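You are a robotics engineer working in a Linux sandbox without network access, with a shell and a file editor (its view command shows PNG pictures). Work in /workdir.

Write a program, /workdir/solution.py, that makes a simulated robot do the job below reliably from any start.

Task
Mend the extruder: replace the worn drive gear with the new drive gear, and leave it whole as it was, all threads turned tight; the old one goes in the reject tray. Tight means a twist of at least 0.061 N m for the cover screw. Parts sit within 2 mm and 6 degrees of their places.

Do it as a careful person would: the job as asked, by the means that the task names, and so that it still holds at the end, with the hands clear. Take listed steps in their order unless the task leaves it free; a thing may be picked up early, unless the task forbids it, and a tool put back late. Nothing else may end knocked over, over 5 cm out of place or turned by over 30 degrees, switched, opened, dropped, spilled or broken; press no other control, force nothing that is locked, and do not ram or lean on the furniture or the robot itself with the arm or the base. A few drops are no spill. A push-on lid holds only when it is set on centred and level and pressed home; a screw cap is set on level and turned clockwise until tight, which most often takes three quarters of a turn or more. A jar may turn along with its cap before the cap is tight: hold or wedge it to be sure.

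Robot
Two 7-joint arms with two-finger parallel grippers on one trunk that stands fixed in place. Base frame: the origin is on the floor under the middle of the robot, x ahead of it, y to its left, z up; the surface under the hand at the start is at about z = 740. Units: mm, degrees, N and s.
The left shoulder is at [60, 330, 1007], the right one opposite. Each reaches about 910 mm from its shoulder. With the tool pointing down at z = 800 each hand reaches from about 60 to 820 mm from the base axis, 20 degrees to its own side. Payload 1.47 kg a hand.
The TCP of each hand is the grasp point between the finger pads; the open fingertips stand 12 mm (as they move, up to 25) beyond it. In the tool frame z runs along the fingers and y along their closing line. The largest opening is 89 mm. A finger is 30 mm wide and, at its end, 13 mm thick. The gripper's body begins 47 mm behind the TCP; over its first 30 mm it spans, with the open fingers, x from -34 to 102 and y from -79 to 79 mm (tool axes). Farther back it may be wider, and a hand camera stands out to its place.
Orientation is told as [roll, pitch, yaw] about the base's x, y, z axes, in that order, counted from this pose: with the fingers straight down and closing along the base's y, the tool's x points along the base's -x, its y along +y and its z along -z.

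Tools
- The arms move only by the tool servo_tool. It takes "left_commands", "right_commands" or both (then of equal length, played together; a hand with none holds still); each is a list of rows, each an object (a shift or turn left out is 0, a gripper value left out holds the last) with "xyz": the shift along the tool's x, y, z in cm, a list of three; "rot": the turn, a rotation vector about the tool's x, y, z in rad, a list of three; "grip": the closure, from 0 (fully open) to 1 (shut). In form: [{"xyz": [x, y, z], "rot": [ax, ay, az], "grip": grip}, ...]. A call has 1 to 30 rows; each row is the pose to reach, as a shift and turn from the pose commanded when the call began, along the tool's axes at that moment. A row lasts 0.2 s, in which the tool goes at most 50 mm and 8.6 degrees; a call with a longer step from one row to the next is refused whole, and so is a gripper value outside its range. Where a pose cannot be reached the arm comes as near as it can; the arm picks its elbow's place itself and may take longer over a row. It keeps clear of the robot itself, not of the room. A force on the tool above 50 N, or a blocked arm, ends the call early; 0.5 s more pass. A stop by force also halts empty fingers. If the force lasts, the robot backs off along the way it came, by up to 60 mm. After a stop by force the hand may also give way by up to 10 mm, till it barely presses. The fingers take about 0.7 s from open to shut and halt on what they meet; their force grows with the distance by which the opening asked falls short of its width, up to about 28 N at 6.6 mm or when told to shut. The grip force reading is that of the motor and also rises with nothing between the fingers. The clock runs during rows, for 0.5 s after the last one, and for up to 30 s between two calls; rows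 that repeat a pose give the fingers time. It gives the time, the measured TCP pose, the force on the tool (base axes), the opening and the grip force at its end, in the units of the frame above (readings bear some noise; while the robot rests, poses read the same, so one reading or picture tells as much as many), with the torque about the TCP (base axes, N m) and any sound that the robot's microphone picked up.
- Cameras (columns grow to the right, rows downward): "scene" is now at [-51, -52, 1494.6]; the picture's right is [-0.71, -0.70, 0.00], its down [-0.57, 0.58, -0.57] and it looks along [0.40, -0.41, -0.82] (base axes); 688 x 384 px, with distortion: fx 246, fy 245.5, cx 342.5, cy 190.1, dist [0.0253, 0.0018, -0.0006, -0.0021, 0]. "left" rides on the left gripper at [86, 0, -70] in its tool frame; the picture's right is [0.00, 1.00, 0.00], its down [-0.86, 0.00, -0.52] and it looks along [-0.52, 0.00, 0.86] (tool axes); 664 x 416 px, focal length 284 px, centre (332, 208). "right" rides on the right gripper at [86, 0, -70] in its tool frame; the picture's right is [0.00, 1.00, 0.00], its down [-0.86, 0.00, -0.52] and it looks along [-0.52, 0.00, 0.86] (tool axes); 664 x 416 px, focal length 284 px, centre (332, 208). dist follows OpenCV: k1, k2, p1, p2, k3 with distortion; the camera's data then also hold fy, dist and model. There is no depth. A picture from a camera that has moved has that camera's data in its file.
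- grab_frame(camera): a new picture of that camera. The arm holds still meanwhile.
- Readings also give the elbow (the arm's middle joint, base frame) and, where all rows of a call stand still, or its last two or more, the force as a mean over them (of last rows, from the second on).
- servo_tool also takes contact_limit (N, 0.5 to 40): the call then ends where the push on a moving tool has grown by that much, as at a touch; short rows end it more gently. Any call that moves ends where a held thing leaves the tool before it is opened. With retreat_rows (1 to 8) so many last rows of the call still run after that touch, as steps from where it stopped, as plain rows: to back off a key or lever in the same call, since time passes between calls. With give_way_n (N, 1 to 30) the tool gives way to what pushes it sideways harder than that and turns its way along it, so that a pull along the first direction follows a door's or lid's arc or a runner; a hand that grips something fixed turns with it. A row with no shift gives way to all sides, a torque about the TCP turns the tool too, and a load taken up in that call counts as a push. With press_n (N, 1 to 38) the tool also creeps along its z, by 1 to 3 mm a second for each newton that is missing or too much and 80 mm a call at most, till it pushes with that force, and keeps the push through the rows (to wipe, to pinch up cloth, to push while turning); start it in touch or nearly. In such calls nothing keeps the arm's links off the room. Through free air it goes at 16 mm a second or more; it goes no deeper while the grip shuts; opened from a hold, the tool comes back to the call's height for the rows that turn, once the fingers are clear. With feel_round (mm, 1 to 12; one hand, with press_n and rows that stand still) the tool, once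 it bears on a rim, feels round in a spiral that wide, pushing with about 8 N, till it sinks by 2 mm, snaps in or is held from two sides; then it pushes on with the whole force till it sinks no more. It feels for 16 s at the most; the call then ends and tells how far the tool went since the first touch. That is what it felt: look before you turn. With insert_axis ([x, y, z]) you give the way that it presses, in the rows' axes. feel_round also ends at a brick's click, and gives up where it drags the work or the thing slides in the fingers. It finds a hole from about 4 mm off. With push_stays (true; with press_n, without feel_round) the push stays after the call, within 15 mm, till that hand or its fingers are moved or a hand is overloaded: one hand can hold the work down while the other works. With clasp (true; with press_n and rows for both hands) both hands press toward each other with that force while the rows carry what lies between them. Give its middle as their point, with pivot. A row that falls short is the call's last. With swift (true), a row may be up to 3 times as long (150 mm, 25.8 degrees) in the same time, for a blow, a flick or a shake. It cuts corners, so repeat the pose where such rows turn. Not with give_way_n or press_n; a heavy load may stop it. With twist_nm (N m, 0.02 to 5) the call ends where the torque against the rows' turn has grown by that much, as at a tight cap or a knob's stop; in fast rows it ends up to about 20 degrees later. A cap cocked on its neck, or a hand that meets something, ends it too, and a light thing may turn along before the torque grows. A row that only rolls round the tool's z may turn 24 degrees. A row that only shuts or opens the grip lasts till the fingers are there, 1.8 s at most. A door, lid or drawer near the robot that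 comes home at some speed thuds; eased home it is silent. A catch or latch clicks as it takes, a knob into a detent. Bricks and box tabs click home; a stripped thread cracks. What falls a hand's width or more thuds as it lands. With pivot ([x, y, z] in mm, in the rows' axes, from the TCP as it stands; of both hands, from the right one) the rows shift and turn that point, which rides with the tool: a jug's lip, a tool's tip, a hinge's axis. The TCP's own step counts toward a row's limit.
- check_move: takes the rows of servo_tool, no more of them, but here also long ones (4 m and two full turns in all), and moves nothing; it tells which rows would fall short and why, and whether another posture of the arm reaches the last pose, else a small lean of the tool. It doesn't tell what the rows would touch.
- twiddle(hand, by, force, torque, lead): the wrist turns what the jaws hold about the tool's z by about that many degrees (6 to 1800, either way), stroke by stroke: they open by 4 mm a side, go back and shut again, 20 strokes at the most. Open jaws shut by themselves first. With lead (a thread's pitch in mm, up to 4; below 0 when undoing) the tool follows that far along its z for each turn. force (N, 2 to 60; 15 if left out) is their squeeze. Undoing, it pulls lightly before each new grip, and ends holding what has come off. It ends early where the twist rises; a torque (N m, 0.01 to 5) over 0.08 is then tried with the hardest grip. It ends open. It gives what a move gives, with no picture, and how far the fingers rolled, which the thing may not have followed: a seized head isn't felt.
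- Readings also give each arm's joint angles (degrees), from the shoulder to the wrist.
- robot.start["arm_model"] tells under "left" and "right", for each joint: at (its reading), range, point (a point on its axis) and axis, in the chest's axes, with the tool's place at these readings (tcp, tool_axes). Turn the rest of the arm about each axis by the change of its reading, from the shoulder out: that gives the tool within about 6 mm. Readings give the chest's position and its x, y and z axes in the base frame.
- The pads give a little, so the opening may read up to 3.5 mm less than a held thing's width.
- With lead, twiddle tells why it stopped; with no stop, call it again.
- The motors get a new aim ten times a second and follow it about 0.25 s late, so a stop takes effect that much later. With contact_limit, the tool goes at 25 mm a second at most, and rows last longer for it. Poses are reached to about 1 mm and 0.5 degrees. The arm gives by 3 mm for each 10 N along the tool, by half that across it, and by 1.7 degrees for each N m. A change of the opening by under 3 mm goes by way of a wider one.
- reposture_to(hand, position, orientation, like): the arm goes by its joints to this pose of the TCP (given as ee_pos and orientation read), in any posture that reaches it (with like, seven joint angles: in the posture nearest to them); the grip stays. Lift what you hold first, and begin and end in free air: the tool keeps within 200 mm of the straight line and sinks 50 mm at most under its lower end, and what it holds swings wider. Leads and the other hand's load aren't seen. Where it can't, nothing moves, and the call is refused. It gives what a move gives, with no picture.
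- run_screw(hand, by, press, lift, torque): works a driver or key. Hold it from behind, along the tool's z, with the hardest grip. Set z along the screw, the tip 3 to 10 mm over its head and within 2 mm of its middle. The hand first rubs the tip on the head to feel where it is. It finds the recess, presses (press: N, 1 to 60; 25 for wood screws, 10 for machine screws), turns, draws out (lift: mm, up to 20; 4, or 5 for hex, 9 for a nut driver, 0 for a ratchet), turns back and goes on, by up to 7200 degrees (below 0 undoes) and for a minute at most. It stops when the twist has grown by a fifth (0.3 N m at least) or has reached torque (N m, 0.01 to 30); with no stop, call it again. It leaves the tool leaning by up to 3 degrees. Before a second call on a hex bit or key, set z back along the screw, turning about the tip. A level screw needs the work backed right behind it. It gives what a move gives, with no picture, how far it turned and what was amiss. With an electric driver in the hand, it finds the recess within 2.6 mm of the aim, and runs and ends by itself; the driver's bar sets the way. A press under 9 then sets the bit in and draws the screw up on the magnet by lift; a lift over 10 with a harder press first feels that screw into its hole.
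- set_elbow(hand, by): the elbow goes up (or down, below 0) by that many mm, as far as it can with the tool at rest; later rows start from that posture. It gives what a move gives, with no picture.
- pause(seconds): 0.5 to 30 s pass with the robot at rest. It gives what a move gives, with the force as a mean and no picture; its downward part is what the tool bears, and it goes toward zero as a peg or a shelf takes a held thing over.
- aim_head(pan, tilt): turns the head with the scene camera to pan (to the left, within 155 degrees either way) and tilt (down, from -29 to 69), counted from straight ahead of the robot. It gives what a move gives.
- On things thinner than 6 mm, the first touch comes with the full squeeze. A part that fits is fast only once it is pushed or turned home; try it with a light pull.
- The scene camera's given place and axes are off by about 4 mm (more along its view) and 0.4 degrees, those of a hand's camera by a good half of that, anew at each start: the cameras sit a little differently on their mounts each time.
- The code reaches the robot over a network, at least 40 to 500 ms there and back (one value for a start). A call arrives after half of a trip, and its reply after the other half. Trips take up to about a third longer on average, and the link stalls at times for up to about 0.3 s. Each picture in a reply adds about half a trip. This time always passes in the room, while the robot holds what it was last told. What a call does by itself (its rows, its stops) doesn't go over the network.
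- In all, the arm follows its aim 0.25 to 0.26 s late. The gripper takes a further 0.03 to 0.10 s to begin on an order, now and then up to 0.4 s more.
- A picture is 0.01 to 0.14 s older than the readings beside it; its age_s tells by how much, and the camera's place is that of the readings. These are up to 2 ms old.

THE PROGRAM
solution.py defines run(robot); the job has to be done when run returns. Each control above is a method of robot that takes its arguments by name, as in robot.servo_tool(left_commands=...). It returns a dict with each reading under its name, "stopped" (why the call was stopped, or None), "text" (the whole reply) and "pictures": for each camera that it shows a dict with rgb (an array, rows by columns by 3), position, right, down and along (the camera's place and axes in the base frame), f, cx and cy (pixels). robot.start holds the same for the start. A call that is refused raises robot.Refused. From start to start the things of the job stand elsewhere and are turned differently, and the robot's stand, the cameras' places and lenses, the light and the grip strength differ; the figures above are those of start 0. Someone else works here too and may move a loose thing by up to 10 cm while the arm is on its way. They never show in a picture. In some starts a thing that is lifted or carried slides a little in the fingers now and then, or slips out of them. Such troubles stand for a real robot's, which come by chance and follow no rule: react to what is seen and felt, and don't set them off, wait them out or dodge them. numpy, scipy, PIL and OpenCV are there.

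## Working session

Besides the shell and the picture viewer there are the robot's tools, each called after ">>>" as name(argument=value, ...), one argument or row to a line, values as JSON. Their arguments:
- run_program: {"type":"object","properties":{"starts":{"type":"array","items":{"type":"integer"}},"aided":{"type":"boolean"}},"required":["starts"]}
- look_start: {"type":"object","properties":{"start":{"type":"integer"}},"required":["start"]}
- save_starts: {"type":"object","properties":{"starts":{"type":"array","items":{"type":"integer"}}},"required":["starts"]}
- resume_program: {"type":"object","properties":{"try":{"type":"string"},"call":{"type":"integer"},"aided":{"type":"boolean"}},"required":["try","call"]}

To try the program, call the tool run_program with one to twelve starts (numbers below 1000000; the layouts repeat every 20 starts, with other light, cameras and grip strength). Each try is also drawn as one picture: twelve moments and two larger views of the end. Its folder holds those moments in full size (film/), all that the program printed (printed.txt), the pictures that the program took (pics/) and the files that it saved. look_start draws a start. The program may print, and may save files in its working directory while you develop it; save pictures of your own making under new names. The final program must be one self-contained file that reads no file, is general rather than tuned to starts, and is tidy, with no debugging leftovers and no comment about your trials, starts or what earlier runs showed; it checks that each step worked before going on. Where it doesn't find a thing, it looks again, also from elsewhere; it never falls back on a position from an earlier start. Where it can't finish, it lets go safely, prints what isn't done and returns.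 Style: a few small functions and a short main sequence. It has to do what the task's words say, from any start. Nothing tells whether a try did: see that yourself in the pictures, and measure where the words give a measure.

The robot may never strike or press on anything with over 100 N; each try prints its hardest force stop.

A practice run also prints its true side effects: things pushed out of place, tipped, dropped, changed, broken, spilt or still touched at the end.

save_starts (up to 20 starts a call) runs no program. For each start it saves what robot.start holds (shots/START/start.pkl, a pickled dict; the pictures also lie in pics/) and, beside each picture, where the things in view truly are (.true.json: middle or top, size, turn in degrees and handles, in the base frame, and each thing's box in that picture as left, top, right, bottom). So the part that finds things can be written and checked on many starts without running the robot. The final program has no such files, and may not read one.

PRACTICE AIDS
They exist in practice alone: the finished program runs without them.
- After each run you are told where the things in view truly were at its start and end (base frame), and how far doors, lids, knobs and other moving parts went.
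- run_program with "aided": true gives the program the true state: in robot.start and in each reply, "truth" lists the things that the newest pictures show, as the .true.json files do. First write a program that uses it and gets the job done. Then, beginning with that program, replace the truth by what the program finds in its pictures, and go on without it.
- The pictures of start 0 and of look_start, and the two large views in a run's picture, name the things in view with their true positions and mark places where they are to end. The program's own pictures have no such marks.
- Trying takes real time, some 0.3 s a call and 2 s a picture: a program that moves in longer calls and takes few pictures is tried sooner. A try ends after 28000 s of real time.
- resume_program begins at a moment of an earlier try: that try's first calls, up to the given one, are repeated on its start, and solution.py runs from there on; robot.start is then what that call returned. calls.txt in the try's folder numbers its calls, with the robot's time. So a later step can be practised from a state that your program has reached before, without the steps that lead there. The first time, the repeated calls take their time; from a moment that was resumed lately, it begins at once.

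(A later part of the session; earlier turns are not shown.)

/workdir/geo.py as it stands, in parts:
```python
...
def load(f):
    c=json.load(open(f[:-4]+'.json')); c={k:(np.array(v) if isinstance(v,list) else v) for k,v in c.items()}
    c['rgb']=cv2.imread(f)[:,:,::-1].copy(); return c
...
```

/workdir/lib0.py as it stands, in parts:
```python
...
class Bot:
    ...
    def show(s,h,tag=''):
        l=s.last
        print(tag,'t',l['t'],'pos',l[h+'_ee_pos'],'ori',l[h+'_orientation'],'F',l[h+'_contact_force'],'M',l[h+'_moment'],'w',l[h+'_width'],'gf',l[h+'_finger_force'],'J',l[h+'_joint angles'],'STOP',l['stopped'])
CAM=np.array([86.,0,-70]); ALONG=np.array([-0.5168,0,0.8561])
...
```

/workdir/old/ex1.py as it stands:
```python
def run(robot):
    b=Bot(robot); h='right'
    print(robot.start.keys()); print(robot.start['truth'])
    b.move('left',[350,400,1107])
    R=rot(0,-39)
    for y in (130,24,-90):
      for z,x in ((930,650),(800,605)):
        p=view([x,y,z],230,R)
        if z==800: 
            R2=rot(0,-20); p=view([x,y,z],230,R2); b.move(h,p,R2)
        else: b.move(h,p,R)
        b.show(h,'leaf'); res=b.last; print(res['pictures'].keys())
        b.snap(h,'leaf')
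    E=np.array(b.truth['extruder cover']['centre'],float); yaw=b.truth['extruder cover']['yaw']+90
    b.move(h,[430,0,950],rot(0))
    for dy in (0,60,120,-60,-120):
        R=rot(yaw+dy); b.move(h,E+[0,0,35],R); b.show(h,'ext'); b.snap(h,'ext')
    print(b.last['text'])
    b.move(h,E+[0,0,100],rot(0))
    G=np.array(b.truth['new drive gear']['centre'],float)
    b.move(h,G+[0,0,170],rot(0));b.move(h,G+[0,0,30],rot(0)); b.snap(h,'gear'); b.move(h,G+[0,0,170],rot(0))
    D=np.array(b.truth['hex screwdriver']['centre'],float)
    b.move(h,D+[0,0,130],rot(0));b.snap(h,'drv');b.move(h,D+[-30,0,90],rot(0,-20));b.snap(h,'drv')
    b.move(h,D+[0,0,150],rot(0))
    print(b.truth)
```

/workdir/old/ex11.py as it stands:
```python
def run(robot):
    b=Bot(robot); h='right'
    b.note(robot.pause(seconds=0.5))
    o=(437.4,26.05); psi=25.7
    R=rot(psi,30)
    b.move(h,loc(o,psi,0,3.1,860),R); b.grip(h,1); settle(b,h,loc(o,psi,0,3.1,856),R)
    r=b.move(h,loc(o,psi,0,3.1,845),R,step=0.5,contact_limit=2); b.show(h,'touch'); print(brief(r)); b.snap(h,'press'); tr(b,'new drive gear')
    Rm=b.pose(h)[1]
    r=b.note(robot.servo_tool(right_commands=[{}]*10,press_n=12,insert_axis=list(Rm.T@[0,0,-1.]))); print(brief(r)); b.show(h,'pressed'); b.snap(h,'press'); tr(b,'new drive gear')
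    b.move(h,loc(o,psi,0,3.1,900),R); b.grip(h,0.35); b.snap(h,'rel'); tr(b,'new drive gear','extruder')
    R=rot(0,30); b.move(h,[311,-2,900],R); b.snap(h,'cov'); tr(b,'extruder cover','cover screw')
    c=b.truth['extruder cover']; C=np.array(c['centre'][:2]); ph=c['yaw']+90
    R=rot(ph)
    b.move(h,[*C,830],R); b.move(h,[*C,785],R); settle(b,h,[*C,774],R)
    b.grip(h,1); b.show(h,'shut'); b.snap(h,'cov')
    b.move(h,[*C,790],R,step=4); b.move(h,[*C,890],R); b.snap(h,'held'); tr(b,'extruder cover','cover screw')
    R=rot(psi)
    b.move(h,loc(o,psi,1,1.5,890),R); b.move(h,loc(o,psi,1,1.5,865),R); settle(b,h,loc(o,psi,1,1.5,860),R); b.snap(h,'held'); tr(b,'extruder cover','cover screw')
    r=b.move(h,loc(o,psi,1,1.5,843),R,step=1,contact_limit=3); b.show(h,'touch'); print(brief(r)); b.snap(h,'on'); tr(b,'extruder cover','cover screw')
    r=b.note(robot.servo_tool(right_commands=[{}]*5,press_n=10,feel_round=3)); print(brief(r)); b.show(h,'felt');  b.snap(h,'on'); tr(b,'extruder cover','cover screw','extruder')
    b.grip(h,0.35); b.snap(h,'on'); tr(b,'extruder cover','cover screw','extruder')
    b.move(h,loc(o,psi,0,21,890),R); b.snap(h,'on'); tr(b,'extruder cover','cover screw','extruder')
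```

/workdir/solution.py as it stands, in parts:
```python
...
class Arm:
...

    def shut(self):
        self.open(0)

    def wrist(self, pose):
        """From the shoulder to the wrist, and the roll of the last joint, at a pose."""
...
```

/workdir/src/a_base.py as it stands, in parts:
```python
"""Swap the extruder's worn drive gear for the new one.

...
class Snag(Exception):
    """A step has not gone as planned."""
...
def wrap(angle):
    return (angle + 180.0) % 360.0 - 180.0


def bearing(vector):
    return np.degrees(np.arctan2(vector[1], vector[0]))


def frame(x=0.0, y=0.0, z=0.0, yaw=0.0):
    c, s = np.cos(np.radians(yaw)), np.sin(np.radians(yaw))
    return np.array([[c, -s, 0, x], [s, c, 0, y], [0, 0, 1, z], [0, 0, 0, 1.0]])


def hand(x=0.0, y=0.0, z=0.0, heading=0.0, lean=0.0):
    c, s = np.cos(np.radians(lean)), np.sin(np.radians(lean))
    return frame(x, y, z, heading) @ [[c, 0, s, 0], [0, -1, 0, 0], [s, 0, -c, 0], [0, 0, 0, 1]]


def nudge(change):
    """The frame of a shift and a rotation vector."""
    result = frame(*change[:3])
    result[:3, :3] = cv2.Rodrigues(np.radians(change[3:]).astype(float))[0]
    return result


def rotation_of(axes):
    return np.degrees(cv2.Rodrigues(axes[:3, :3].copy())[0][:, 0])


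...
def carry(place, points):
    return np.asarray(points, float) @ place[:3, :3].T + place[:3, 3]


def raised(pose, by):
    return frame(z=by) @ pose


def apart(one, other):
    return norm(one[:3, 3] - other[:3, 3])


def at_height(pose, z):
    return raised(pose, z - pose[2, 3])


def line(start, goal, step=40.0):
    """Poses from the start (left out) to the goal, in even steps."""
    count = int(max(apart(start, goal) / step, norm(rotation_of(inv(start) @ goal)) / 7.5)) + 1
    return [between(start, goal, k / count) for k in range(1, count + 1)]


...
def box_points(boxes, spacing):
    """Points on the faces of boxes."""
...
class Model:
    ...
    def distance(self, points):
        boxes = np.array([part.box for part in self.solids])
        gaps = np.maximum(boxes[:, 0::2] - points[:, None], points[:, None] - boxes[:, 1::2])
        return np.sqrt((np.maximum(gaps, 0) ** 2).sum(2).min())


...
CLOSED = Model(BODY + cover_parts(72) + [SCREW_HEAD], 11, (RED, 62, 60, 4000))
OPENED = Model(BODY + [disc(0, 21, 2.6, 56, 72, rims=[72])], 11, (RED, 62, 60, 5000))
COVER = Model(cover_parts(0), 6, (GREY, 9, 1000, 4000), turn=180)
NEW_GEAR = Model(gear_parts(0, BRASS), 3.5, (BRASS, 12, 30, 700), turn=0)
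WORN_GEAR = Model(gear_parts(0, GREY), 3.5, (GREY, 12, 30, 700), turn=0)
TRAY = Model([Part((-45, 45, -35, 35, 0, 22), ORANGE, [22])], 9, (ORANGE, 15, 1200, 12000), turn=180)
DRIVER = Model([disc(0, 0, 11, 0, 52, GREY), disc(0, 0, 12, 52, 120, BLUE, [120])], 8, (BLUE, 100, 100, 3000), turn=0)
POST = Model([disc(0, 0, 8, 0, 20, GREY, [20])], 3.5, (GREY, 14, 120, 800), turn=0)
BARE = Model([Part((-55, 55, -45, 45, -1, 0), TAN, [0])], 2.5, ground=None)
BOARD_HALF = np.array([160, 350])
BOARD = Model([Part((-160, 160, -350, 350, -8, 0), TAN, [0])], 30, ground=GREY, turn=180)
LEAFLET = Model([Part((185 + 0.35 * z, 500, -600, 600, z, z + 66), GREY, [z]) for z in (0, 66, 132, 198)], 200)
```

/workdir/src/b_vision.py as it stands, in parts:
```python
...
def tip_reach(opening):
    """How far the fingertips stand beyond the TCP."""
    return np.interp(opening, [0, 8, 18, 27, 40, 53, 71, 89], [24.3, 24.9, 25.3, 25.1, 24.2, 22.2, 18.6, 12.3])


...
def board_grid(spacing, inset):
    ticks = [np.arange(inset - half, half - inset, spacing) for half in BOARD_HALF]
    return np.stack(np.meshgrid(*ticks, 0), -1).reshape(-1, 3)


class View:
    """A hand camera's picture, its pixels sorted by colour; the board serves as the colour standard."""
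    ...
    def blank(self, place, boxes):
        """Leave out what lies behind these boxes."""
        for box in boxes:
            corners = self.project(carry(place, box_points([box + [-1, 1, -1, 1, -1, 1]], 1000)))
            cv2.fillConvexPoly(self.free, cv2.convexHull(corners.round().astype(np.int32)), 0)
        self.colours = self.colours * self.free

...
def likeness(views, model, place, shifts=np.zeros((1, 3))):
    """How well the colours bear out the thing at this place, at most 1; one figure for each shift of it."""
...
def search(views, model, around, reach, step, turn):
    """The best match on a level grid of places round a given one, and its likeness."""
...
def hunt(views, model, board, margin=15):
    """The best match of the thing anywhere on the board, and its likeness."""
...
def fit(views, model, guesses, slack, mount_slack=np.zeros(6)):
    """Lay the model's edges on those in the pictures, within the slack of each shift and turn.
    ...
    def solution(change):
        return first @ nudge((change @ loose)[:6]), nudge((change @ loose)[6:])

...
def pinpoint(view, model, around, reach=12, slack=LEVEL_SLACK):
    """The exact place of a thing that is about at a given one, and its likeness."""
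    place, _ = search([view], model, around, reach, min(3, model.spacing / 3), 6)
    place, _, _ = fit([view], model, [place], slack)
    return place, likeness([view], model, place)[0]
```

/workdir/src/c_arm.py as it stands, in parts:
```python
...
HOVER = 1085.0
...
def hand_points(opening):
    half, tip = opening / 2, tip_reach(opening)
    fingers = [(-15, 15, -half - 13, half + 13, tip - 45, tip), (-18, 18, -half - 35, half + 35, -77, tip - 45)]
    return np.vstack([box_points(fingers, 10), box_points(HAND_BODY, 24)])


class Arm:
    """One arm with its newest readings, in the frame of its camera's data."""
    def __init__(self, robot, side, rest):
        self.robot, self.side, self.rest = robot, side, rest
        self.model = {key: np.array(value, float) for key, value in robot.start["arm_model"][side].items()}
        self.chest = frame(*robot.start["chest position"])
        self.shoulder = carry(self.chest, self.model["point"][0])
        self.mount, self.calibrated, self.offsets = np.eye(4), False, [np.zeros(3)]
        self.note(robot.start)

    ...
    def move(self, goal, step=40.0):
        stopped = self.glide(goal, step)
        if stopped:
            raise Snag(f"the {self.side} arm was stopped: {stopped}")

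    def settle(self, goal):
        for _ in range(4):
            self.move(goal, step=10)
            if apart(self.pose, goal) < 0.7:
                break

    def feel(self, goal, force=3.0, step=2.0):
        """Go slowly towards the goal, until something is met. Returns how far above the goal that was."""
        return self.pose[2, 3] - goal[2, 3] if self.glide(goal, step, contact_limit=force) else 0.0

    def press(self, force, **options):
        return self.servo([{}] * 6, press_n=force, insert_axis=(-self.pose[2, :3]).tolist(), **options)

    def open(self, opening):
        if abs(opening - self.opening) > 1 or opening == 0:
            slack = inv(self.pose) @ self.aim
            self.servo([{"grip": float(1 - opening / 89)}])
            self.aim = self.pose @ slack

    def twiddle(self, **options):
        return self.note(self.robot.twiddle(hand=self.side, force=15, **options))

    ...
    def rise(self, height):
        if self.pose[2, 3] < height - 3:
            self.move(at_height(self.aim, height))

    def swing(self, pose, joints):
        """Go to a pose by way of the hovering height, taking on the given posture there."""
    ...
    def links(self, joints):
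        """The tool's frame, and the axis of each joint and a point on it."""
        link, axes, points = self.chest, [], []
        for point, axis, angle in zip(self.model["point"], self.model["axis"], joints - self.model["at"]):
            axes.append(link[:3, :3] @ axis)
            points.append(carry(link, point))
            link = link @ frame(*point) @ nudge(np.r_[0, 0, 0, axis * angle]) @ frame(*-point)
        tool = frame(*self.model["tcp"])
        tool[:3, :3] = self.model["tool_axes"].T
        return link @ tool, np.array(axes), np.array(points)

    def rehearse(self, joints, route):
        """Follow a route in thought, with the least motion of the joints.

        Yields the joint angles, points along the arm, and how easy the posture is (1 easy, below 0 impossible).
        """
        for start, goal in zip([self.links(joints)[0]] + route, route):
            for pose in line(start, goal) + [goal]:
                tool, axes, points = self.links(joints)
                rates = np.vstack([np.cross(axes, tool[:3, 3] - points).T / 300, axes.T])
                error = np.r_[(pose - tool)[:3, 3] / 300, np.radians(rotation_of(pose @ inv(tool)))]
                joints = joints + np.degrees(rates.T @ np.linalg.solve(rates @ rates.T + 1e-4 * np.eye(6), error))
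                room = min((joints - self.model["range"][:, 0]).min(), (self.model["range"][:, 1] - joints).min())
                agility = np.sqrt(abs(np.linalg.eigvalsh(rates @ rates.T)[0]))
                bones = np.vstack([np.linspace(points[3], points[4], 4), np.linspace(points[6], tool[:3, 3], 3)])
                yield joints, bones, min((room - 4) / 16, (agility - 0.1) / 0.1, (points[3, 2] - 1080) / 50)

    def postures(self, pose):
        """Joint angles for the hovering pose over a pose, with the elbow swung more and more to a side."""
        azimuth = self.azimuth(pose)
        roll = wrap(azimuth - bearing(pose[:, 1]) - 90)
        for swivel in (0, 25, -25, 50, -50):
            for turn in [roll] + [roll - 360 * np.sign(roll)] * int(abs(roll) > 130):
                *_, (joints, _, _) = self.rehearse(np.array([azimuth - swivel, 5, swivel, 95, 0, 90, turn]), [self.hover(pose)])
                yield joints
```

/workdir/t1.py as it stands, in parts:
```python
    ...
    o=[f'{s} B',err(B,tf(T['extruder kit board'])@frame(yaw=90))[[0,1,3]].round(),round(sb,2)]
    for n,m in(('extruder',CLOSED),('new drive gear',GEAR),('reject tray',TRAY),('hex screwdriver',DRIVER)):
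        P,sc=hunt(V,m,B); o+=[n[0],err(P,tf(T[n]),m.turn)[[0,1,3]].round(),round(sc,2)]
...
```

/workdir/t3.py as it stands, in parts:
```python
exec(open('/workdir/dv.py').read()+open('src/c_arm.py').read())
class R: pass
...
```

```bash
cd /workdir && python - <<'E'
s=open('src/c_arm.py').read()
s=s.replace('''                bones = np.vstack([np.linspace(points[3], points[4], 4), np.linspace(points[6], tool[:3, 3], 3)])
                yield joints, bones, min((room - 4) / 16, (agility - 0.1) / 0.1, (points[3, 2] - 1080) / 50)
''','''                yield joints, min((room - 4) / 16, (agility - 0.1) / 0.1, (points[3, 2] - 1080) / 50)
''')
s=s.replace("Yields the joint angles, points along the arm, and how easy","Yields the joint angles and how easy")
s=s.replace("*_, (joints, _, _) =","*_, (joints, _) =")
s=s.replace('''    def rehearse(self''','''    def bones(self, joints):
        """Points along the forearm and the hand."""
        tool, _, points = self.links(joints)
        return np.vstack([np.linspace(points[3], points[4], 4), np.linspace(points[6], tool[:3, 3], 3)])

    def rehearse(self''')
s=s.replace('''        link, axes, points = self.chest, [], []
        for point, axis, angle in zip(self.model["point"], self.model["axis"], joints - self.model["at"]):
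            axes.append(link[:3, :3] @ axis)
            points.append(carry(link, point))
            link = link @ frame(*point) @ nudge(np.r_[0, 0, 0, axis * angle]) @ frame(*-point)
        tool = frame(*self.model["tcp"])
        tool[:3, :3] = self.model["tool_axes"].T
        return link @ tool, np.array(axes), np.array(points)
''','''        turn, shift, axes, points = np.eye(3), self.chest[:3, 3], [], []
        for point, axis, angle in zip(self.model["point"], self.model["axis"], np.radians(joints - self.model["at"])):
            axes.append(turn @ axis)
            points.append(turn @ point + shift)
            turn = turn @ cv2.Rodrigues(axis * angle)[0]
            shift = points[-1] - turn @ point
        tool = frame(*(turn @ self.model["tcp"] + shift))
        tool[:3, :3] = turn @ self.model["tool_axes"].T
        return tool, np.array(axes), np.array(points)
''')
open('src/c_arm.py','w').write(s)
E
cat > src/d_bench.py <<'E'


# ------------------------------------------------------------------ the workbench

OVER = 160.0
LOOKOUTS = [("left", 380, 230), ("right", 380, -170), ("right", 430, 20), ("right", 300, -260), ("left", 300, 300)]


class Bench:
    """The two arms, and what is known of the things in front of them."""

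    def __init__(self, robot):
        self.arms = {"right": Arm(robot, "right", hand(330, -480, HOVER, -30)),
                     "left": Arm(robot, "left", hand(330, 320, HOVER, -10))}
        self.arm = self.arms["right"]
        self.board = frame(470, 0, 748)
        self.models = {"extruder": CLOSED, "tray": TRAY, "new gear": NEW_GEAR, "driver": DRIVER, "post": POST}
        self.places, self.panorama = {}, []

    @property
    def level(self):
        return self.board[2, 3]

    def over(self, pose):
        return at_height(pose, self.level + OVER)

    def other(self, arm):
        return next(other for other in self.arms.values() if other is not arm)

    def look(self):
        return View(self.arm.picture(), self.arm.mount, self.arm.opening, self.board)

    # -------------------------------------------------------------- planning

    def clearance(self, pose, points, ignore=()):
        points = carry(pose, points)
        things = [(LEAFLET, self.board)] + [(self.models[name], place) for name, place in self.places.items()
                                            if name not in ignore and apart(place, pose) < 330]
        return min(model.distance(carry(inv(place), points)) for model, place in things)

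    def haul(self, start, goal, points, heights, ignore=()):
        """The lowest clear way from one pose to another, at heights out of the given ones; None if there is none."""
        poses = [start] + line(start, goal, 25)
        lowest = [next((z for z in heights if self.clearance(at_height(pose, z), points, ignore) > 11), None) for pose in poses]
        if None in lowest:
            return None
        route = []
        for z, legs in itertools.groupby(range(len(poses) - 1), lambda k: max(lowest[k:k + 2])):
            legs = list(legs)
            route += [at_height(poses[legs[0]], z), at_height(poses[legs[-1] + 1], z)]
        return route

    def ease(self, arm, joints, route, partner, enough):
        """How well a posture suits a route, at most 1; it keeps off the other arm and the left wall."""
        wall = max(385, self.board[1, 3] + BOARD_HALF[1] + 65)

        def room(joints, wall):
            bones = arm.bones(joints)
            return min((wall - bones[:, 1].max()) / 10, (norm(bones[:, None] - partner, axis=2).min() - 170) / 40)

        way_in = np.linspace(arm.joints, joints, 7)[1:]
        ease = min(1, *[room(step, max(wall, arm.bones(arm.joints)[:, 1].max() + 6)) for step in way_in])
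        for step, posture in arm.rehearse(joints, route):
            ease = min(ease, posture, room(step, wall))
            if ease <= enough:
                break
        return ease

    def easiest(self, choices, resting=True):
        """The easiest out of (arm, plan, route) choices, the earlier preferred, with the posture to begin in."""
        best, most = None, 0.0
        for arm, plan, route in choices:
            other = self.other(arm)
            partner = other.bones(next(other.postures(other.rest)) if resting else other.joints)
            for joints in arm.postures(route[0]):
                ease = self.ease(arm, joints, route, partner, most + 0.05)
                if ease > most + 0.05:
                    best, most = (arm, plan, route, joints), ease
                if most > 0.9:
                    return best
        if best is None:
            raise Snag("no arm has a clear way there")
        return best

    def visit(self, arm, poses):
        """Send one arm to the easiest of these poses."""
        arm.rise(self.level + OVER)
        _, pose, _, joints = self.easiest(((arm, pose, [pose]) for pose in poses), resting=False)
        arm.swing(pose, joints)
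        self.arm = arm

    def stow(self, arm):
        if apart(arm.pose, arm.rest) > 15:
            self.visit(arm, [arm.rest])

    def begin(self, plans, route_of):
        """Pick an arm and a plan, and bring the open hand to the start of the plan's route."""
        arms = [self.arm, self.other(self.arm)]
        routes = ((arm, plan, route_of(arm, plan)) for arm in arms for plan in plans)
        arm, plan, route, joints = self.easiest(choice for choice in routes if choice[2])
        self.stow(self.other(arm))
        arm.rise(self.level + OVER)
        arm.open(89)
        if not arm.calibrated:
            self.calibrate(arm)
            return self.begin(plans, route_of)
        arm.swing(route[0], joints)
        self.arm = arm
        return arm, plan

    # -------------------------------------------------------------- finding things

    def lookouts(self):
        """Pictures of the board from one lookout after the other."""
        for side, x, y in LOOKOUTS:
            arm = self.arms[side]
            if self.panorama:
                self.stow(self.other(arm))
            self.visit(arm, [hand(x, y, HOVER, heading, 31) for heading in (0, -20, 20)])
            arm.open(89)
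            yield arm.picture(), arm.mount, arm.opening

    def survey(self):
        """Find the board and all that is on it."""
        pictures = []
        for picture in self.lookouts():
            pictures.append(picture)
            if len(pictures) < 2:
                continue
            views = [View(*picture, self.board, inset=70) for picture in pictures]
            board, _ = search(views, BOARD, self.board, 270, 30, 15)
            board, score = search(views, BOARD, board, 30, 6, 4)
            if score > 0.75:
                self.board, self.panorama = board, [View(*picture, board) for picture in pictures]
                if all([self.spot(self.panorama, name) for name in self.models]):
                    return
        missing = [name for name in ("extruder", "tray", "new gear") if name not in self.places]
        if missing:
            raise Snag(f"the {missing[0]} is not to be seen")

    def spot(self, views, name):
        """Look for a thing all over the board. Returns whether it is there."""
        place, score = hunt(views, self.models[name], self.board)
        if score > 0.6:
            self.places[name] = place
        return score > 0.6

    def track(self, name, view=None):
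        """Measure a thing anew from where the hand is. Returns how far it was from where it was expected."""
        view, model, before = view or self.look(), self.models[name], self.places[name]
        place, score = pinpoint(view, model, before)
        if score < 0.72 and self.spot([view], name):
            place, score = pinpoint(view, model, self.places[name])
        if score < 0.72:
            raise Snag(f"the {name} is not where it was")
        self.places[name] = place if model.turn else frame(*place[:3, 3])
        return apart(before, place) + model.parts[0].box[1] * np.radians(norm(rotation_of(inv(before) @ place))) * bool(model.turn)

    def calibrate(self, arm):
        """Learn how the camera sits on the hand, from the extruder as seen from four sides."""
        model, views, guesses = self.models["extruder"], [], []
        arm.open(89)
        for side, lean in ((0, 0), (-90, 40), (90, 40), (155, 0)):
            middle = self.places["extruder"][:3, 3]
            azimuth = arm.azimuth(self.places["extruder"])
            self.visit(arm, [self.over(frame(*middle, azimuth) @ hand(-back, 0, 0, side * share, lean * share))
                             for back in (0, 50, 100) for share in (1, 0.8, -1 if abs(side) > 90 else 0.6)])
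            view = self.look()
            if self.track("extruder", view) > 15 and views:
                raise Snag("the extruder has been moved")
            views.append(view)
            guesses.append(fit([view], model, [self.places["extruder"]], (3, 3, 3, 0, 0, 3))[0])
        place, mount, support = fit(views, model, guesses, (3, 3, 3, 1, 1, 3), (3, 3, 3, 0.3, 0.3, 0.3))
        if support < 0.4:
            raise Snag("the pictures of the extruder disagree")
        arm.mount, arm.calibrated = arm.mount @ mount, True
        self.board = at_height(self.board, place[2, 3])
        self.places = {name: at_height(other, self.level) for name, other in self.places.items()} | {"extruder": place}
E
cat > src/e_job.py <<'E'


# ------------------------------------------------------------------ handling things

class Load:
    """A thing to be carried, the grips that suit it, and the box that it takes up."""

    def __init__(self, name, model, grips, width, opening, box):
        self.name, self.model, self.grips, self.width, self.opening = name, model, grips, width, opening
        self.box = np.array(box, float)

    def points(self, grip):
        return np.vstack([hand_points(self.opening), carry(inv(grip), box_points([self.box], 10))])


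def gear_grip(heading, lean):
    """A leaning grip whose fingertips dip their corners into the gap between the lever and the block."""
    sin, cos = np.sin(np.radians(lean)), np.cos(np.radians(lean))
    depth = 24.3 * sin * cos
    behind = (18.3 if heading > 0 else 13) - 3.5 - depth * sin / cos
    return frame(yaw=heading) @ hand(15 * cos - 25.2 * sin - behind, 0, 16 - depth + 25.2 * cos + 15 * sin, 0, lean)


GEAR_GRIPS = [gear_grip(90, 45), gear_grip(-90, 30), gear_grip(90, 38), gear_grip(-90, 22)]
COVER_LOAD = Load("cover", COVER, [hand(0, 6, 25.5, 90), hand(0, 6, 25.5, -90)], 42, 56, (-21, 21, -26, 29, -7, 14))
WORN_LOAD = Load("worn gear", WORN_GEAR, GEAR_GRIPS, 16, 27, (-8, 8, -8, 8, 0, 15))
NEW_LOAD = Load("new gear", NEW_GEAR, GEAR_GRIPS, 16, 27, (-8, 8, -8, 8, 0, 15))
ON_SHAFT, ON_BLOCK = frame(z=56), frame(z=72)
CARRY_HEIGHTS = np.array([34, 62, 104, 142])


def close_in(bench, name, offset, opening):
    """Bring the hand from over a thing to just above a pose on it. Returns False if the thing has moved."""
    arm = bench.arm
    if bench.track(name) > 15:
        return False
    arm.move(bench.over(bench.places[name] @ offset))
    arm.open(opening)
    place = bench.places[name]
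    arm.move(raised(place @ offset, 24))
    if bench.track(name) > 3:
        return False
    bench.places[name] = place
    return True


def reach(bench, name, plans, route_of, opening):
    """Bring a hand to just above a thing, following it if it is moved. Each plan begins with a pose on the thing."""
    for _ in range(4):
        arm, plan = bench.begin(plans, route_of)
        if close_in(bench, name, plan[0], opening):
            return arm, plan
    raise Snag(f"the {name} does not keep still")


def fetch(bench, load, source, seats, target, berths):
    """Grip a load at one of its seats on the source, in a way that suits one of its berths on the target."""
    def route_of(arm, plan):
        offset, grip, berth = plan
        start, goal, points = bench.places[source] @ offset, target() @ berth @ grip, load.points(grip)
        ends = [raised(pose, z) for pose in (start, goal) for z in (0, 20)]
        if min(bench.clearance(pose, points, ignore) for pose, ignore in zip(ends, [[source]] * 2 + [hosts] * 2)) < 5:
            return None
        way = bench.haul(start, goal, points, bench.level + CARRY_HEIGHTS + grip[2, 3], [load.name])
        return way and [bench.over(start), start] + way + [goal]

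    hosts = [load.name] + [name for name in bench.places if np.array_equal(bench.places[name], target())]
    plans = [(seat @ grip, grip, berth) for seat in seats for berth in berths for grip in load.grips]
    arm, (offset, grip, berth) = reach(bench, source, plans, route_of, load.opening)
    pose = bench.places[source] @ offset
    arm.settle(raised(pose, 16))
    if arm.feel(pose, force=4, step=3) > 1.5:
        raise Snag(f"the fingers have met something over the {load.name}")
    arm.shut()
    if abs(arm.opening - load.width) > 2.5:
        raise Snag(f"the fingers have missed the {load.name}")
    bench.places.pop(load.name, None)
    arm.move(raised(arm.aim, 22), step=5)
    return arm, grip, berth


def tote(bench, load, grip, goal, floor=0):
    """Carry a load to over a place, as low as the things on the way allow."""
    arm = bench.arm
    heights = bench.level + CARRY_HEIGHTS[CARRY_HEIGHTS >= floor] + grip[2, 3]
    way = bench.haul(arm.aim, goal @ grip, load.points(grip), heights)
    if not way:
        raise Snag(f"there is no clear way for the {load.name}")
    for pose in way:
        arm.move(pose, step=25)
    if abs(arm.opening - load.width) > 2.5:
        raise Snag(f"the {load.name} has slipped out of the fingers")


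def look_past(bench, load, grip):
    """A picture with the load left out, and the grip as that picture shows it."""
    view = bench.look()
    held = bench.arm.pose @ inv(grip)
    fits = [fit([view], load.model, [held @ frame(0, y, 0)], (0.5, 2, 1, 2, 0.3, 0.3)) for y in (0, -2, 2, -4, 4)]
    place, _, support = max(fits, key=lambda result: result[2])
    view.blank(place, [load.box])
    return view, inv(place) @ bench.arm.pose


def set_down(bench, load, pose):
    arm = bench.arm
    arm.move(raised(pose, 16), step=20)
    arm.feel(raised(pose, -6), force=3, step=2.5)
    arm.open(load.opening)
    arm.move(raised(arm.aim, 30), step=15)


def line_up(bench, load, grip, seat, gap):
    """Hold a load just above its seat on the extruder. Returns the hand's pose for the seat."""
    arm = bench.arm
    for _ in range(4):
        back = frame(*(-55 * grip[:2, 0] / norm(grip[:2, 0])))
        tote(bench, load, grip, bench.places["extruder"] @ back @ seat, floor=100)
        view, grip = look_past(bench, load, grip)
        if bench.track("extruder", view) > 15:
            continue
        place = bench.places["extruder"]
        tote(bench, load, grip, place @ seat, floor=100)
        arm.move(raised(place @ seat @ grip, gap), step=15)
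        view, grip = look_past(bench, load, grip)
        if bench.track("extruder", view) < 2:
            bench.places["extruder"] = place
            arm.settle(raised(place @ seat @ grip, gap - 2))
            return place @ seat @ grip
    raise Snag("the extruder does not keep still")


def seat_load(arm, pose):
    """Lower a held part over its pins, feeling for them if it lands on top. Returns how far it is from home."""
    arm.feel(raised(pose, -1), force=3, step=1.5)
    if arm.pose[2, 3] - pose[2, 3] > 2.5:
        arm.press(6)
    if arm.pose[2, 3] - pose[2, 3] > 2.5:
        arm.press(10, feel_round=3)
    return arm.pose[2, 3] - pose[2, 3]


def withdraw(bench):
    """Lift the empty hand off the work and open it wide."""
    bench.arm.rise(bench.level + OVER)
    bench.arm.open(89)


def free_spot(bench, yaw):
    """A bare place on the board, near the extruder."""
    spots = [frame(*point, yaw) for point in carry(bench.board, board_grid(25, 65))]
    spots = [spot for spot in spots if bench.clearance(spot, BARE.edges) > 25]
    spots.sort(key=lambda spot: apart(spot, bench.places["extruder"]) + 0.5 * norm(spot[:2, 3] - [400, 0]))
    return next((spot for spot in spots if max(likeness([view], BARE, spot) for view in bench.panorama) > 0.998), spots[0])


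# ------------------------------------------------------------------ the steps

def straddle_screw(bench):
    """Set the open fingertips on the cover, either side of the screw's head."""
    def route_of(arm, plan):
        pose = bench.places["extruder"] @ plan[0]
        if abs(wrap(bearing(pose[:, 0]) - arm.azimuth(pose))) < 50:
            return [bench.over(pose), pose] + [pose @ frame(yaw=roll) for roll in (150, 0, -150)]

    plans = [(hand(0, 21, 81 + tip_reach(18), heading),) for heading in (90, 0, 180, -90)]
    arm, (offset,) = reach(bench, "extruder", plans, route_of, 18)
    pose = bench.places["extruder"] @ offset
    arm.settle(raised(pose, 13))
    if not 1 < arm.feel(raised(pose, -3.5), force=2.5, step=1.5) < 6:
        raise Snag("the fingertips have not found the cover")
    return arm


def undo_screw(bench):
    arm = straddle_screw(bench)
    arm.move(raised(arm.aim, 0.5))
    for _ in range(6):
        stopped = arm.twiddle(by=-1800, lead=-0.8)
        if stopped:
            break
    if "come off" not in (stopped or ""):
        raise Snag(f"the screw has not come loose: {stopped}")
    arm.feel(raised(arm.aim, -8), force=2, step=1)
    arm.open(18)
    withdraw(bench)


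def lift_cover(bench):
    spot = free_spot(bench, bearing(bench.places["extruder"][:, 0]))
    arm, grip, _ = fetch(bench, COVER_LOAD, "extruder", [ON_BLOCK], lambda: spot, [frame()])
    bench.models.update({"extruder": OPENED, "cover": COVER})
    tote(bench, COVER_LOAD, grip, spot)
    set_down(bench, COVER_LOAD, spot @ grip)
    bench.places["cover"] = spot
    withdraw(bench)
    bench.track("cover")


def scrap_worn_gear(bench):
    berths = [frame(z=4, yaw=yaw + bearing((inv(bench.places["tray"]) @ bench.places["extruder"])[:, 0]))
              for yaw in (0, -40, 40, -80, 80, -120, 120)]
    arm, grip, berth = fetch(bench, WORN_LOAD, "extruder", [ON_SHAFT], lambda: bench.places["tray"], berths)
    for _ in range(4):
        tote(bench, WORN_LOAD, grip, bench.places["tray"] @ berth, floor=0)
        view, _ = look_past(bench, WORN_LOAD, grip)
        if bench.track("tray", view) < 8:
            break
    set_down(bench, WORN_LOAD, bench.places["tray"] @ berth @ grip)
    withdraw(bench)
    bench.look()


def mount_new_gear(bench):
    yaw = bearing(bench.places["extruder"][:, 0])
    seats = [frame(yaw=yaw + turn) for turn in (0, -40, 40, -80, 80, -120, 120)]
    bench.places["new gear"] = frame(*bench.places["new gear"][:3, 3])
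    arm, grip, _ = fetch(bench, NEW_LOAD, "new gear", seats, lambda: bench.places["extruder"], [ON_SHAFT])
    _, grip = look_past(bench, NEW_LOAD, grip)
    pose = line_up(bench, NEW_LOAD, grip, ON_SHAFT, 20)
    if seat_load(arm, pose) > 9:
        raise Snag("the new gear has not found the shaft")
    arm.open(27)
    arm.move(raised(arm.aim, 30), step=10)
    withdraw(bench)


def press_gear_home(bench):
    def route_of(arm, plan):
        pose = bench.places["extruder"] @ plan[0]
        return [bench.over(pose), pose]

    corner = frame(15, 0, -tip_reach(0))
    plans = [(hand(0, 0, 71, heading, lean) @ corner,) for heading, lean in ((90, 30), (0, 30), (180, 30), (-90, 30))]
    arm, (offset,) = reach(bench, "extruder", plans, route_of, 0)
    pose = bench.places["extruder"] @ offset
    arm.feel(raised(pose, -3), force=3, step=2)
    arm.press(12)
    arm.move(raised(pose, 5))
    if arm.feel(raised(pose, -3), force=2.5, step=1) > 4:
        raise Snag("the new gear is not home")
    withdraw(bench)


def refit_cover(bench):
    arm, grip, _ = fetch(bench, COVER_LOAD, "cover", [frame()], lambda: bench.places["extruder"], [ON_BLOCK])
    _, grip = look_past(bench, COVER_LOAD, grip)
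    pose = line_up(bench, COVER_LOAD, grip, ON_BLOCK, 17)
    if seat_load(arm, pose) > 2.5:
        raise Snag("the cover has not found its pins")
    arm.open(COVER_LOAD.opening)
    bench.models["extruder"] = CLOSED
    withdraw(bench)


def tighten_screw(bench):
    arm = straddle_screw(bench)
    arm.move(raised(arm.aim, 5.3))
    for _ in range(6):
        stopped = arm.twiddle(by=1800, lead=0.8, torque=0.1)
        if stopped:
            break
    if "rose to the torque" not in (stopped or ""):
        raise Snag(f"the screw has not come tight: {stopped}")
    withdraw(bench)
    bench.track("extruder")


STEPS = [Bench.survey, undo_screw, lift_cover, scrap_worn_gear, mount_new_gear, press_gear_home, refit_cover, tighten_screw]


def run(robot):
    bench = Bench(robot)
    try:
        for step in STEPS:
            step(bench)
    except Snag as snag:
        print(f"Not done: {step.__name__}: {snag}")
    withdraw(bench)
E
cat > src/z_dev.py <<'E'


# ---- development logging
import pickle, time, traceback, sys
np.set_printoptions(suppress=True, linewidth=250, precision=1)
_LOG = open("log.txt", "w", buffering=1)
_S = dict(truth={}, t=0, n=0, bench=None, t0=time.time())
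def _d(P): return np.r_[P[:3, 3], bearing(P[:, 0])]
def _f(v):
    if isinstance(v, np.ndarray) and v.shape == (4, 4):
        if v[2, 2] < 0: return str(np.r_[v[:3, 3], bearing(v[:, 1]) + 90, np.degrees(np.arctan2(v[2, 0], -v[2, 2]))])
        return str(np.r_[_d(v), np.degrees(v[2, 1]), np.degrees(-v[2, 0])])
    if isinstance(v, (float, np.floating)): return f"{v:.2f}"
    if isinstance(v, (tuple, list)): return "(" + " ".join(map(_f, v)) + ")" if len(v) < 5 else "[..]"
    if isinstance(v, (str, int, bool, np.bool_, type(None))): return str(v)[:150]
    return getattr(v, "name", getattr(v, "side", ""))
def log(*a): print(f"{_S['t']:.0f}s #{_S['n']}", *[_f(v) if not isinstance(v, str) else v for v in a], file=_LOG)
_NAMES = {"extruder": "extruder", "tray": "reject tray", "new gear": "new drive gear", "cover": "extruder cover", "worn gear": "worn drive gear", "driver": "hex screwdriver"}
def _truth(name):
    t = _S["truth"].get(_NAMES.get(name, name))
    return f"T{t['centre']}{t['yaw']}/{t['tilt']}" if t else ""
class _Spy:
    def __init__(self, robot): self.r, self.start, self.Refused = robot, robot.start, robot.Refused; self.take(robot.start)
    def take(self, r):
        for t in r.get("truth") or []: _S["truth"][t["name"]] = t
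        _S["t"] = r.get("t", _S["t"])
    def __getattr__(self, name):
        def call(**k):
            r = getattr(self.r, name)(**k); self.take(r); _S["n"] += 1
            side = k.get("hand") or ("left" if "left_commands" in k else "right")
            if name == "twiddle" or r.get("stopped") or r.get("heard") or "press_n" in k:
                log("   >", name, str({a: b for a, b in k.items() if a in ("by", "press_n", "feel_round", "contact_limit")}), side, str(r[side + "_ee_pos"]), "F", str(r[side + "_contact_force"]), "w", r[side + "_width"],
                    "rolled", str(r.get("fingers rolled")), "heard", str(r.get("heard")), "el", str(round(r[side + "_elbow"][1])), (r["stopped"] or "").replace("the force on the tool changed by as much as was asked", "touch")[:110])
            return r
        return call
def _trace(owner, name, after=None):
    inner = getattr(owner, name) if owner else globals()[name]
    def outer(*a, **k):
        t = time.time(); r = inner(*a, **k)
        log(name, *[v for v in a if isinstance(v, (str, Load))], "->", r, *(after(r, *a) if after else ()), f"({time.time() - t:.1f})")
        return r
    outer.__name__ = name
    setattr(owner, name, outer) if owner else globals().__setitem__(name, outer)
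_pic = Arm.picture
def _picture(arm):
    p = _pic(arm); b = _S["bench"]; f = sys._getframe(1); names = []
    while f and len(names) < 8:
        if f.f_code.co_name not in ("outer", "look", "run", "_run", "<module>", "<listcomp>"): names.append(f.f_code.co_name)
        f = f.f_back
    q = dict(p); q["rgb"] = cv2.imencode(".png", p["rgb"])[1]
    pickle.dump(dict(pic=q, side=arm.side, pose=arm.pose, opening=arm.opening, mount=arm.mount, board=b.board, places=dict(b.places), truth=dict(_S["truth"]), stack=names), open(f"{_S['n']:03d}_{names[0]}.pkl", "wb"))
    return p
Arm.picture = _picture
_init = Bench.__init__
def _binit(self, robot): _init(self, robot); _S["bench"] = self
Bench.__init__ = _binit
_trace(Bench, "track", lambda r, b, name, *a: (b.places[name], _truth(name)))
_trace(Bench, "spot", lambda r, b, v, name, *a: (b.places.get(name), _truth(name)))
_trace(Bench, "calibrate", lambda r, b, arm: (arm.side, str(np.r_[arm.mount[:3, 3], rotation_of(arm.mount)].round(2).tolist()), b.places["extruder"], _truth("extruder")))
_trace(Arm, "swing", lambda r, arm, pose, q: (arm.side, pose, str(q.round()), str(arm.joints.round())))
_trace(Arm, "feel", lambda r, arm, goal, *a: (goal, arm.pose))
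for _n in ("look_past", "seat_load", "free_spot", "line_up"): _trace(None, _n)
_sn = Snag.__init__
def _snag(self, *a): log("SNAG", *a); _sn(self, *a)
Snag.__init__ = _snag
for _i, _s in enumerate(STEPS):
    def _mk(s):
        def w(b): log("=====", s.__name__); return s(b)
        w.__name__, w.__doc__ = s.__name__, s.__doc__; return w
    STEPS[_i] = _mk(_s)
_run = run
def run(robot):
    try: _run(_Spy(robot))
    except Exception: log(traceback.format_exc()); print("CRASH", traceback.format_exc()[-300:])
    log("END real", time.time() - _S["t0"])
E
python - <<'E'
s=open('/workdir/src/c_arm.py').read()
s=s.replace('''    def twiddle(self''','''    def shut(self):
        self.open(0)

    def twiddle(self''')
open('/workdir/src/c_arm.py','w').write(s)
E
cat > mk.sh <<'E'
#!/bin/sh
cd /workdir; cat src/a_base.py src/b_vision.py src/c_arm.py src/d_bench.py src/e_job.py > solution.py
[ "$1" = final ] || cat src/z_dev.py $2 >> solution.py
python -m py_compile solution.py && wc -l solution.py
E
chmod +x mk.sh; ./mk.sh dev
```

```text
1060 solution.py
```

>>> run_program(
  starts=[2],
  aided=true,
)

```text
start 2: the program ran to its end; ended at 310 s after 80 calls; force stops 0; side effects: none; picture: runs/024_start2/film.png
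truly, at the start (base frame, mm): extruder middle [437.0, 26.0, 786.0], turned -64.0 degrees; extruder cover middle [439.0, 26.0, 824.0], turned -64.0 degrees; new drive gear middle [253.0, 117.0, 755.0], turned 148.0 degrees; cover screw middle [456.0, 35.0, 823.0], turned -64.0 degrees; reject top [465.0, -171.0, 752.0], turned -91.0 degrees; hex screwdriver middle [325.0, -159.0, 809.0], turned -91.0 degrees; reject tray middle [465.0, -171.0, 759.0], turned -91.0 degrees; extruder kit board middle [387.0, 30.0, 770.0], turned -91.0 degrees; extruder leaflet middle [679.0, 24.0, 873.0], turned -90.0 degrees
truly, at the end (base frame, mm): extruder middle [438.0, 26.0, 786.0], turned -64.0 degrees; extruder cover middle [329.0, -26.0, 752.0], turned -64.0 degrees; new drive gear middle [253.0, 117.0, 755.0], turned 148.0 degrees; cover screw middle [346.0, -18.0, 758.0], turned -27.0 degrees; worn drive gear middle [438.0, 26.0, 812.0], turned -64.0 degrees; reject top [465.0, -171.0, 752.0], turned -91.0 degrees; extruder kit board middle [387.0, 30.0, 770.0], turned -91.0 degrees; hex screwdriver middle [325.0, -159.0, 809.0], turned -91.0 degrees; reject tray middle [465.0, -171.0, 759.0], turned -91.0 degrees; extruder leaflet middle [679.0, 24.0, 873.0], turned -90.0 degrees
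Not done: scrap_worn_gear: no arm has a clear way there
```

```bash
cd /workdir && cut -c1-230 runs/024_start2/log.txt
```

```text
0s #0 ===== survey
3s #1 swing -> None left [ 380.  230. 1085.  -20.   31.] [-37. -67.  30. 147.  49.  73. -43.] [-34. -66.  29. 147.  46.  71. -40.] (3.3)
10s #4 swing -> None right [ 380. -170. 1085.    0.   31.] [ 27. -45.   6. 145. -14.  54.  39.] [ 26. -46.   8. 145. -13.  54.  38.] (7.1)
10s #5 spot extruder -> True [440.1  26.8 748.  -61.4   0.   -0. ] T[437.0, 26.0, 786.0]-64.0/0 (1.8)
10s #5 spot tray -> True [ 470.3 -173.4  748.   -89.4    0.    -0. ] T[465.0, -171.0, 759.0]-91.0/0 (0.3)
10s #5 spot new gear -> True [255.3 107.1 748.    0.    0.   -0. ] T[253.0, 117.0, 755.0]148.0/0 (0.0)
10s #5 spot driver -> True [ 322.8 -161.8  748.     0.     0.    -0. ] T[325.0, -159.0, 809.0]-91.0/0 (0.0)
10s #5 spot post -> True [243.2 268.4 748.    0.    0.   -0. ]  (0.0)
10s #5 ===== undo_screw
15s #6 swing -> None left [ 330.  320. 1085.  -10.    0.] [  1. -41.   0. 132.   0.  88.  -8.] [  1. -40.   1. 132.   1.  88.  -8.] (4.3)
20s #8 swing -> None right [440.1  26.8 908.   43.2   0. ] [43.  4. -0. 92. -0. 83.  0.] [ 42.  13.   1. 111.  -0.  57.   0.] (4.9)
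20s #9 track extruder -> 3.85 [440.7  26.5 748.  -64.6   0.   -0. ] T[437.0, 26.0, 786.0]-64.0/0 (0.1)
29s #12 swing -> None right [440.7  26.5 908.  -46.9  40. ] [ 54.   4.   7.  99. -38.  91. 112.] [ 53.  21.   7. 104. -42.  74. 126.] (8.5)
29s #13 track extruder -> 5.57 [437.2  22.9 748.  -64.    0.   -0. ] T[437.0, 26.0, 786.0]-64.0/0 (0.1)
39s #16 swing -> None right [437.2  22.9 908.  133.1  40. ] [  32.    4.   -7.   99.   38.   91. -112.] [  24.   20.    4.  106.   40.   71. -124.] (10.1)
39s #17 track extruder -> 2.66 [437.3  25.6 748.  -64.    0.   -0. ] T[437.0, 26.0, 786.0]-64.0/0 (0.1)
46s #20 swing -> None right [437.3  25.6 908.  198.3   0. ] [  43.    4.   -0.   92.   -0.   83. -155.] [  30.   12.   14.  112.   -4.   56. -153.] (7.0)
46s #21 track extruder -> 3.62 [433.9  25.1 748.  -64.1   0.   -0. ] T[437.0, 26.0, 786.0]-64.0/0 (0.1)
46s #21 calibrate -> None right [-1.6, 1.86, 3.2, 0.02, 0.15, -0.06] [437.   24.8 746.6 -64.1  -0.5   0.2] T[437.0, 26.0, 786.0]-64.0/0 (39.3)
57s #24 swing -> None right [456.9  33.9 906.6  25.9  -0.5] [ 67.   5. -26.  92.   2.  84.  15.] [ 52.  17. -11. 106.   4.  58.  14.] (9.9)
57s #25 track extruder -> 0.56 [437.2  25.1 746.6 -64.2  -0.5   0.2] T[437.0, 26.0, 786.0]-64.0/0 (2.3)
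63s #29 track extruder -> 0.65 [436.7  24.8 746.6 -64.3  -0.5   0.2] T[437.0, 26.0, 786.0]-64.0/0 (2.1)
68s #31    > servo_tool {'contact_limit': 2.5} right [456.1, 35.6, 854.4] F [-0.1, 0.4, 1.2] w 17.40 rolled None heard None el -217 stopped in row 10 (right hand): touch; the commanded pose now lies on the row's line, as far along
68s #31 feel -> 5.14 [457.1  34.2 849.2  25.8  -0.5] [456.2  34.9 854.4  25.7  -0.2] (4.5)
144s #33    > twiddle {'by': -1800} right [456.1, 34.7, 857.7] F [0.0, -0.5, -0.3] w 13.50 rolled -1080.0 heard None el -274 
212s #34    > twiddle {'by': -1800} right [456.1, 35.6, 860.4] F [0.4, -0.6, -0.3] w 13.50 rolled -930.0 heard None el -291 
229s #35    > twiddle {'by': -1800} right [455.9, 35.7, 865.9] F [0.3, 0.3, -0.5] w 7.40 rolled -180.0 heard None el -298 it has come off its thread and is still held
231s #36    > servo_tool {'contact_limit': 2} right [456.8, 35.5, 861.2] F [-0.1, 0.1, 1.7] w 7.40 rolled None heard None el -289 stopped in row 7 (right hand): touch; the commanded pose now lies on the row's line, as far along as
231s #36 feel -> 3.30 [456.   35.  857.9 236.5   0.4] [456.9  34.8 861.2 236.5   0.4] (6.6)
236s #39 ===== lift_cover
236s #39 free_spot -> [325.4 -26.8 746.6 -64.2   0.   -0. ] (0.1)
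242s #42 swing -> None right [443.5  27.7 906.6 205.8   0.5] [  -5.    7.   51.   92.   -5.   84. -159.] [   0.   19.   47.  110.  -16.   58. -152.] (8.8)
242s #43 track extruder -> 0.55 [437.3  25.2 746.6 -63.9  -0.5   0.2] T[438.0, 26.0, 786.0]-64.0/0 (2.5)
247s #47 track extruder -> 3.08 [436.1  27.9 746.6 -64.   -0.5   0.2] T[438.0, 26.0, 786.0]-64.0/0 (1.9)
257s #52 swing -> None right [442.4  30.5 906.6 206.    0.5] [  -4.    7.   51.   92.   -5.   84. -159.] [   2.   20.   46.  109.  -16.   59. -151.] (6.1)
257s #53 track extruder -> 3.00 [437.3  25.2 746.7 -63.9  -0.5   0.2] T[438.0, 26.0, 786.0]-64.0/0 (2.1)
262s #57 track extruder -> 0.18 [437.2  25.2 746.7 -64.   -0.5   0.2] T[438.0, 26.0, 786.0]-64.0/0 (1.8)
271s #62 feel -> 0.00 [443.7  27.9 844.1 206.1   0.5] [442.8  27.  843.6 205.9   0.5] (2.4)
286s #70    > servo_tool {'contact_limit': 3} right [332.7, -24.3, 772.3] F [0.0, 0.6, 0.5] w 42.10 rolled None heard None el -290 stopped in row 8 (right hand): touch; the commanded pose now lies on the row's line, as far along a
286s #70 feel -> 6.14 [330.8 -24.2 766.1 205.8   0. ] [332.8 -25.  772.3 205.9  -0.1] (3.9)
293s #75 track cover -> 2.97 [327.8 -28.3 746.6 -64.7   0.   -0. ] T[329.0, -26.0, 752.0]-64.0/0 (1.6)
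293s #75 ===== scrap_worn_gear
305s #77 swing -> None right [ 330. -480. 1085.  -30.    0.] [-29. -33.  -0. 127.  -0.  85.   1.] [-29. -33.  -0. 127.   0.  86.   1.] (8.2)
309s #79 swing -> None left [437.3  25.2 906.6 -38.9   0. ] [-3.  2. 43. 96. -1. 83.  1.] [  5.   8.  35. 120.  -6.  54.   5.] (3.9)
309s #80 track extruder -> 6.47 [435.7  19.2 746.6 -64.2  -0.5   0.2] T[438.0, 26.0, 786.0]-64.0/0 (0.1)
309s #80 SNAG no arm has a clear way there
309s #80 END real 500.04
```

```bash
cd /workdir; for d in runs/021_start*; do echo $d $(stat -c %y $d/solution.py | cut -c12-19) $(stat -c %y $d/01_survey.pkl | cut -c12-19) $(stat -c %y $d/printed.txt | cut -c12-19) $(stat -c %y $d/film.png | cut -c12-19); done; ls -l --time-style=full-iso runs/024_start2/*.pkl | awk '{print substr($7,1,8),$9}' | sed 's/runs.024_start2.//' | tr '\n' ' '; tail -3 runs/021_start0/calls.txt | cut -c1-200
```

```text
runs/021_start0 10:53:02 10:53:22 10:53:53 00:00:00
runs/021_start1 10:52:35 10:52:53 10:53:29 00:00:00
runs/021_start12 10:52:36 10:52:54 10:53:32 00:00:00
runs/021_start13 10:53:02 10:53:22 10:53:57 00:00:00
runs/021_start14 10:53:03 10:53:21 10:54:03 00:00:00
runs/021_start16 10:52:06 10:52:26 10:53:04 00:00:00
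runs/021_start19 10:52:34 10:52:54 10:53:27 00:00:00
runs/021_start3 10:52:36 10:52:58 10:53:35 00:00:00
runs/021_start6 10:52:05 10:52:26 10:52:59 00:00:00
runs/021_start7 10:52:06 10:52:30 10:53:03 00:00:00
runs/021_start8 10:53:03 10:53:22 10:53:59 00:00:00
runs/021_start9 10:52:06 10:52:30 10:53:15 00:00:00
11:20:50 002_lookouts.pkl 11:20:59 005_lookouts.pkl 11:21:13 009_calibrate.pkl 11:21:24 013_calibrate.pkl 11:21:35 017_calibrate.pkl 11:21:44 021_calibrate.pkl 11:21:57 025_track.pkl 11:22:05 029_track.pkl 11:27:37 043_track.pkl 11:27:44 047_track.pkl 11:27:56 053_track.pkl 11:28:03 057_track.pkl 11:28:44 075_track.pkl 11:29:03 080_calibrate.pkl 44 40.0 s check_move
45 41.6 s servo_tool
46 41.7 s grab_frame
```

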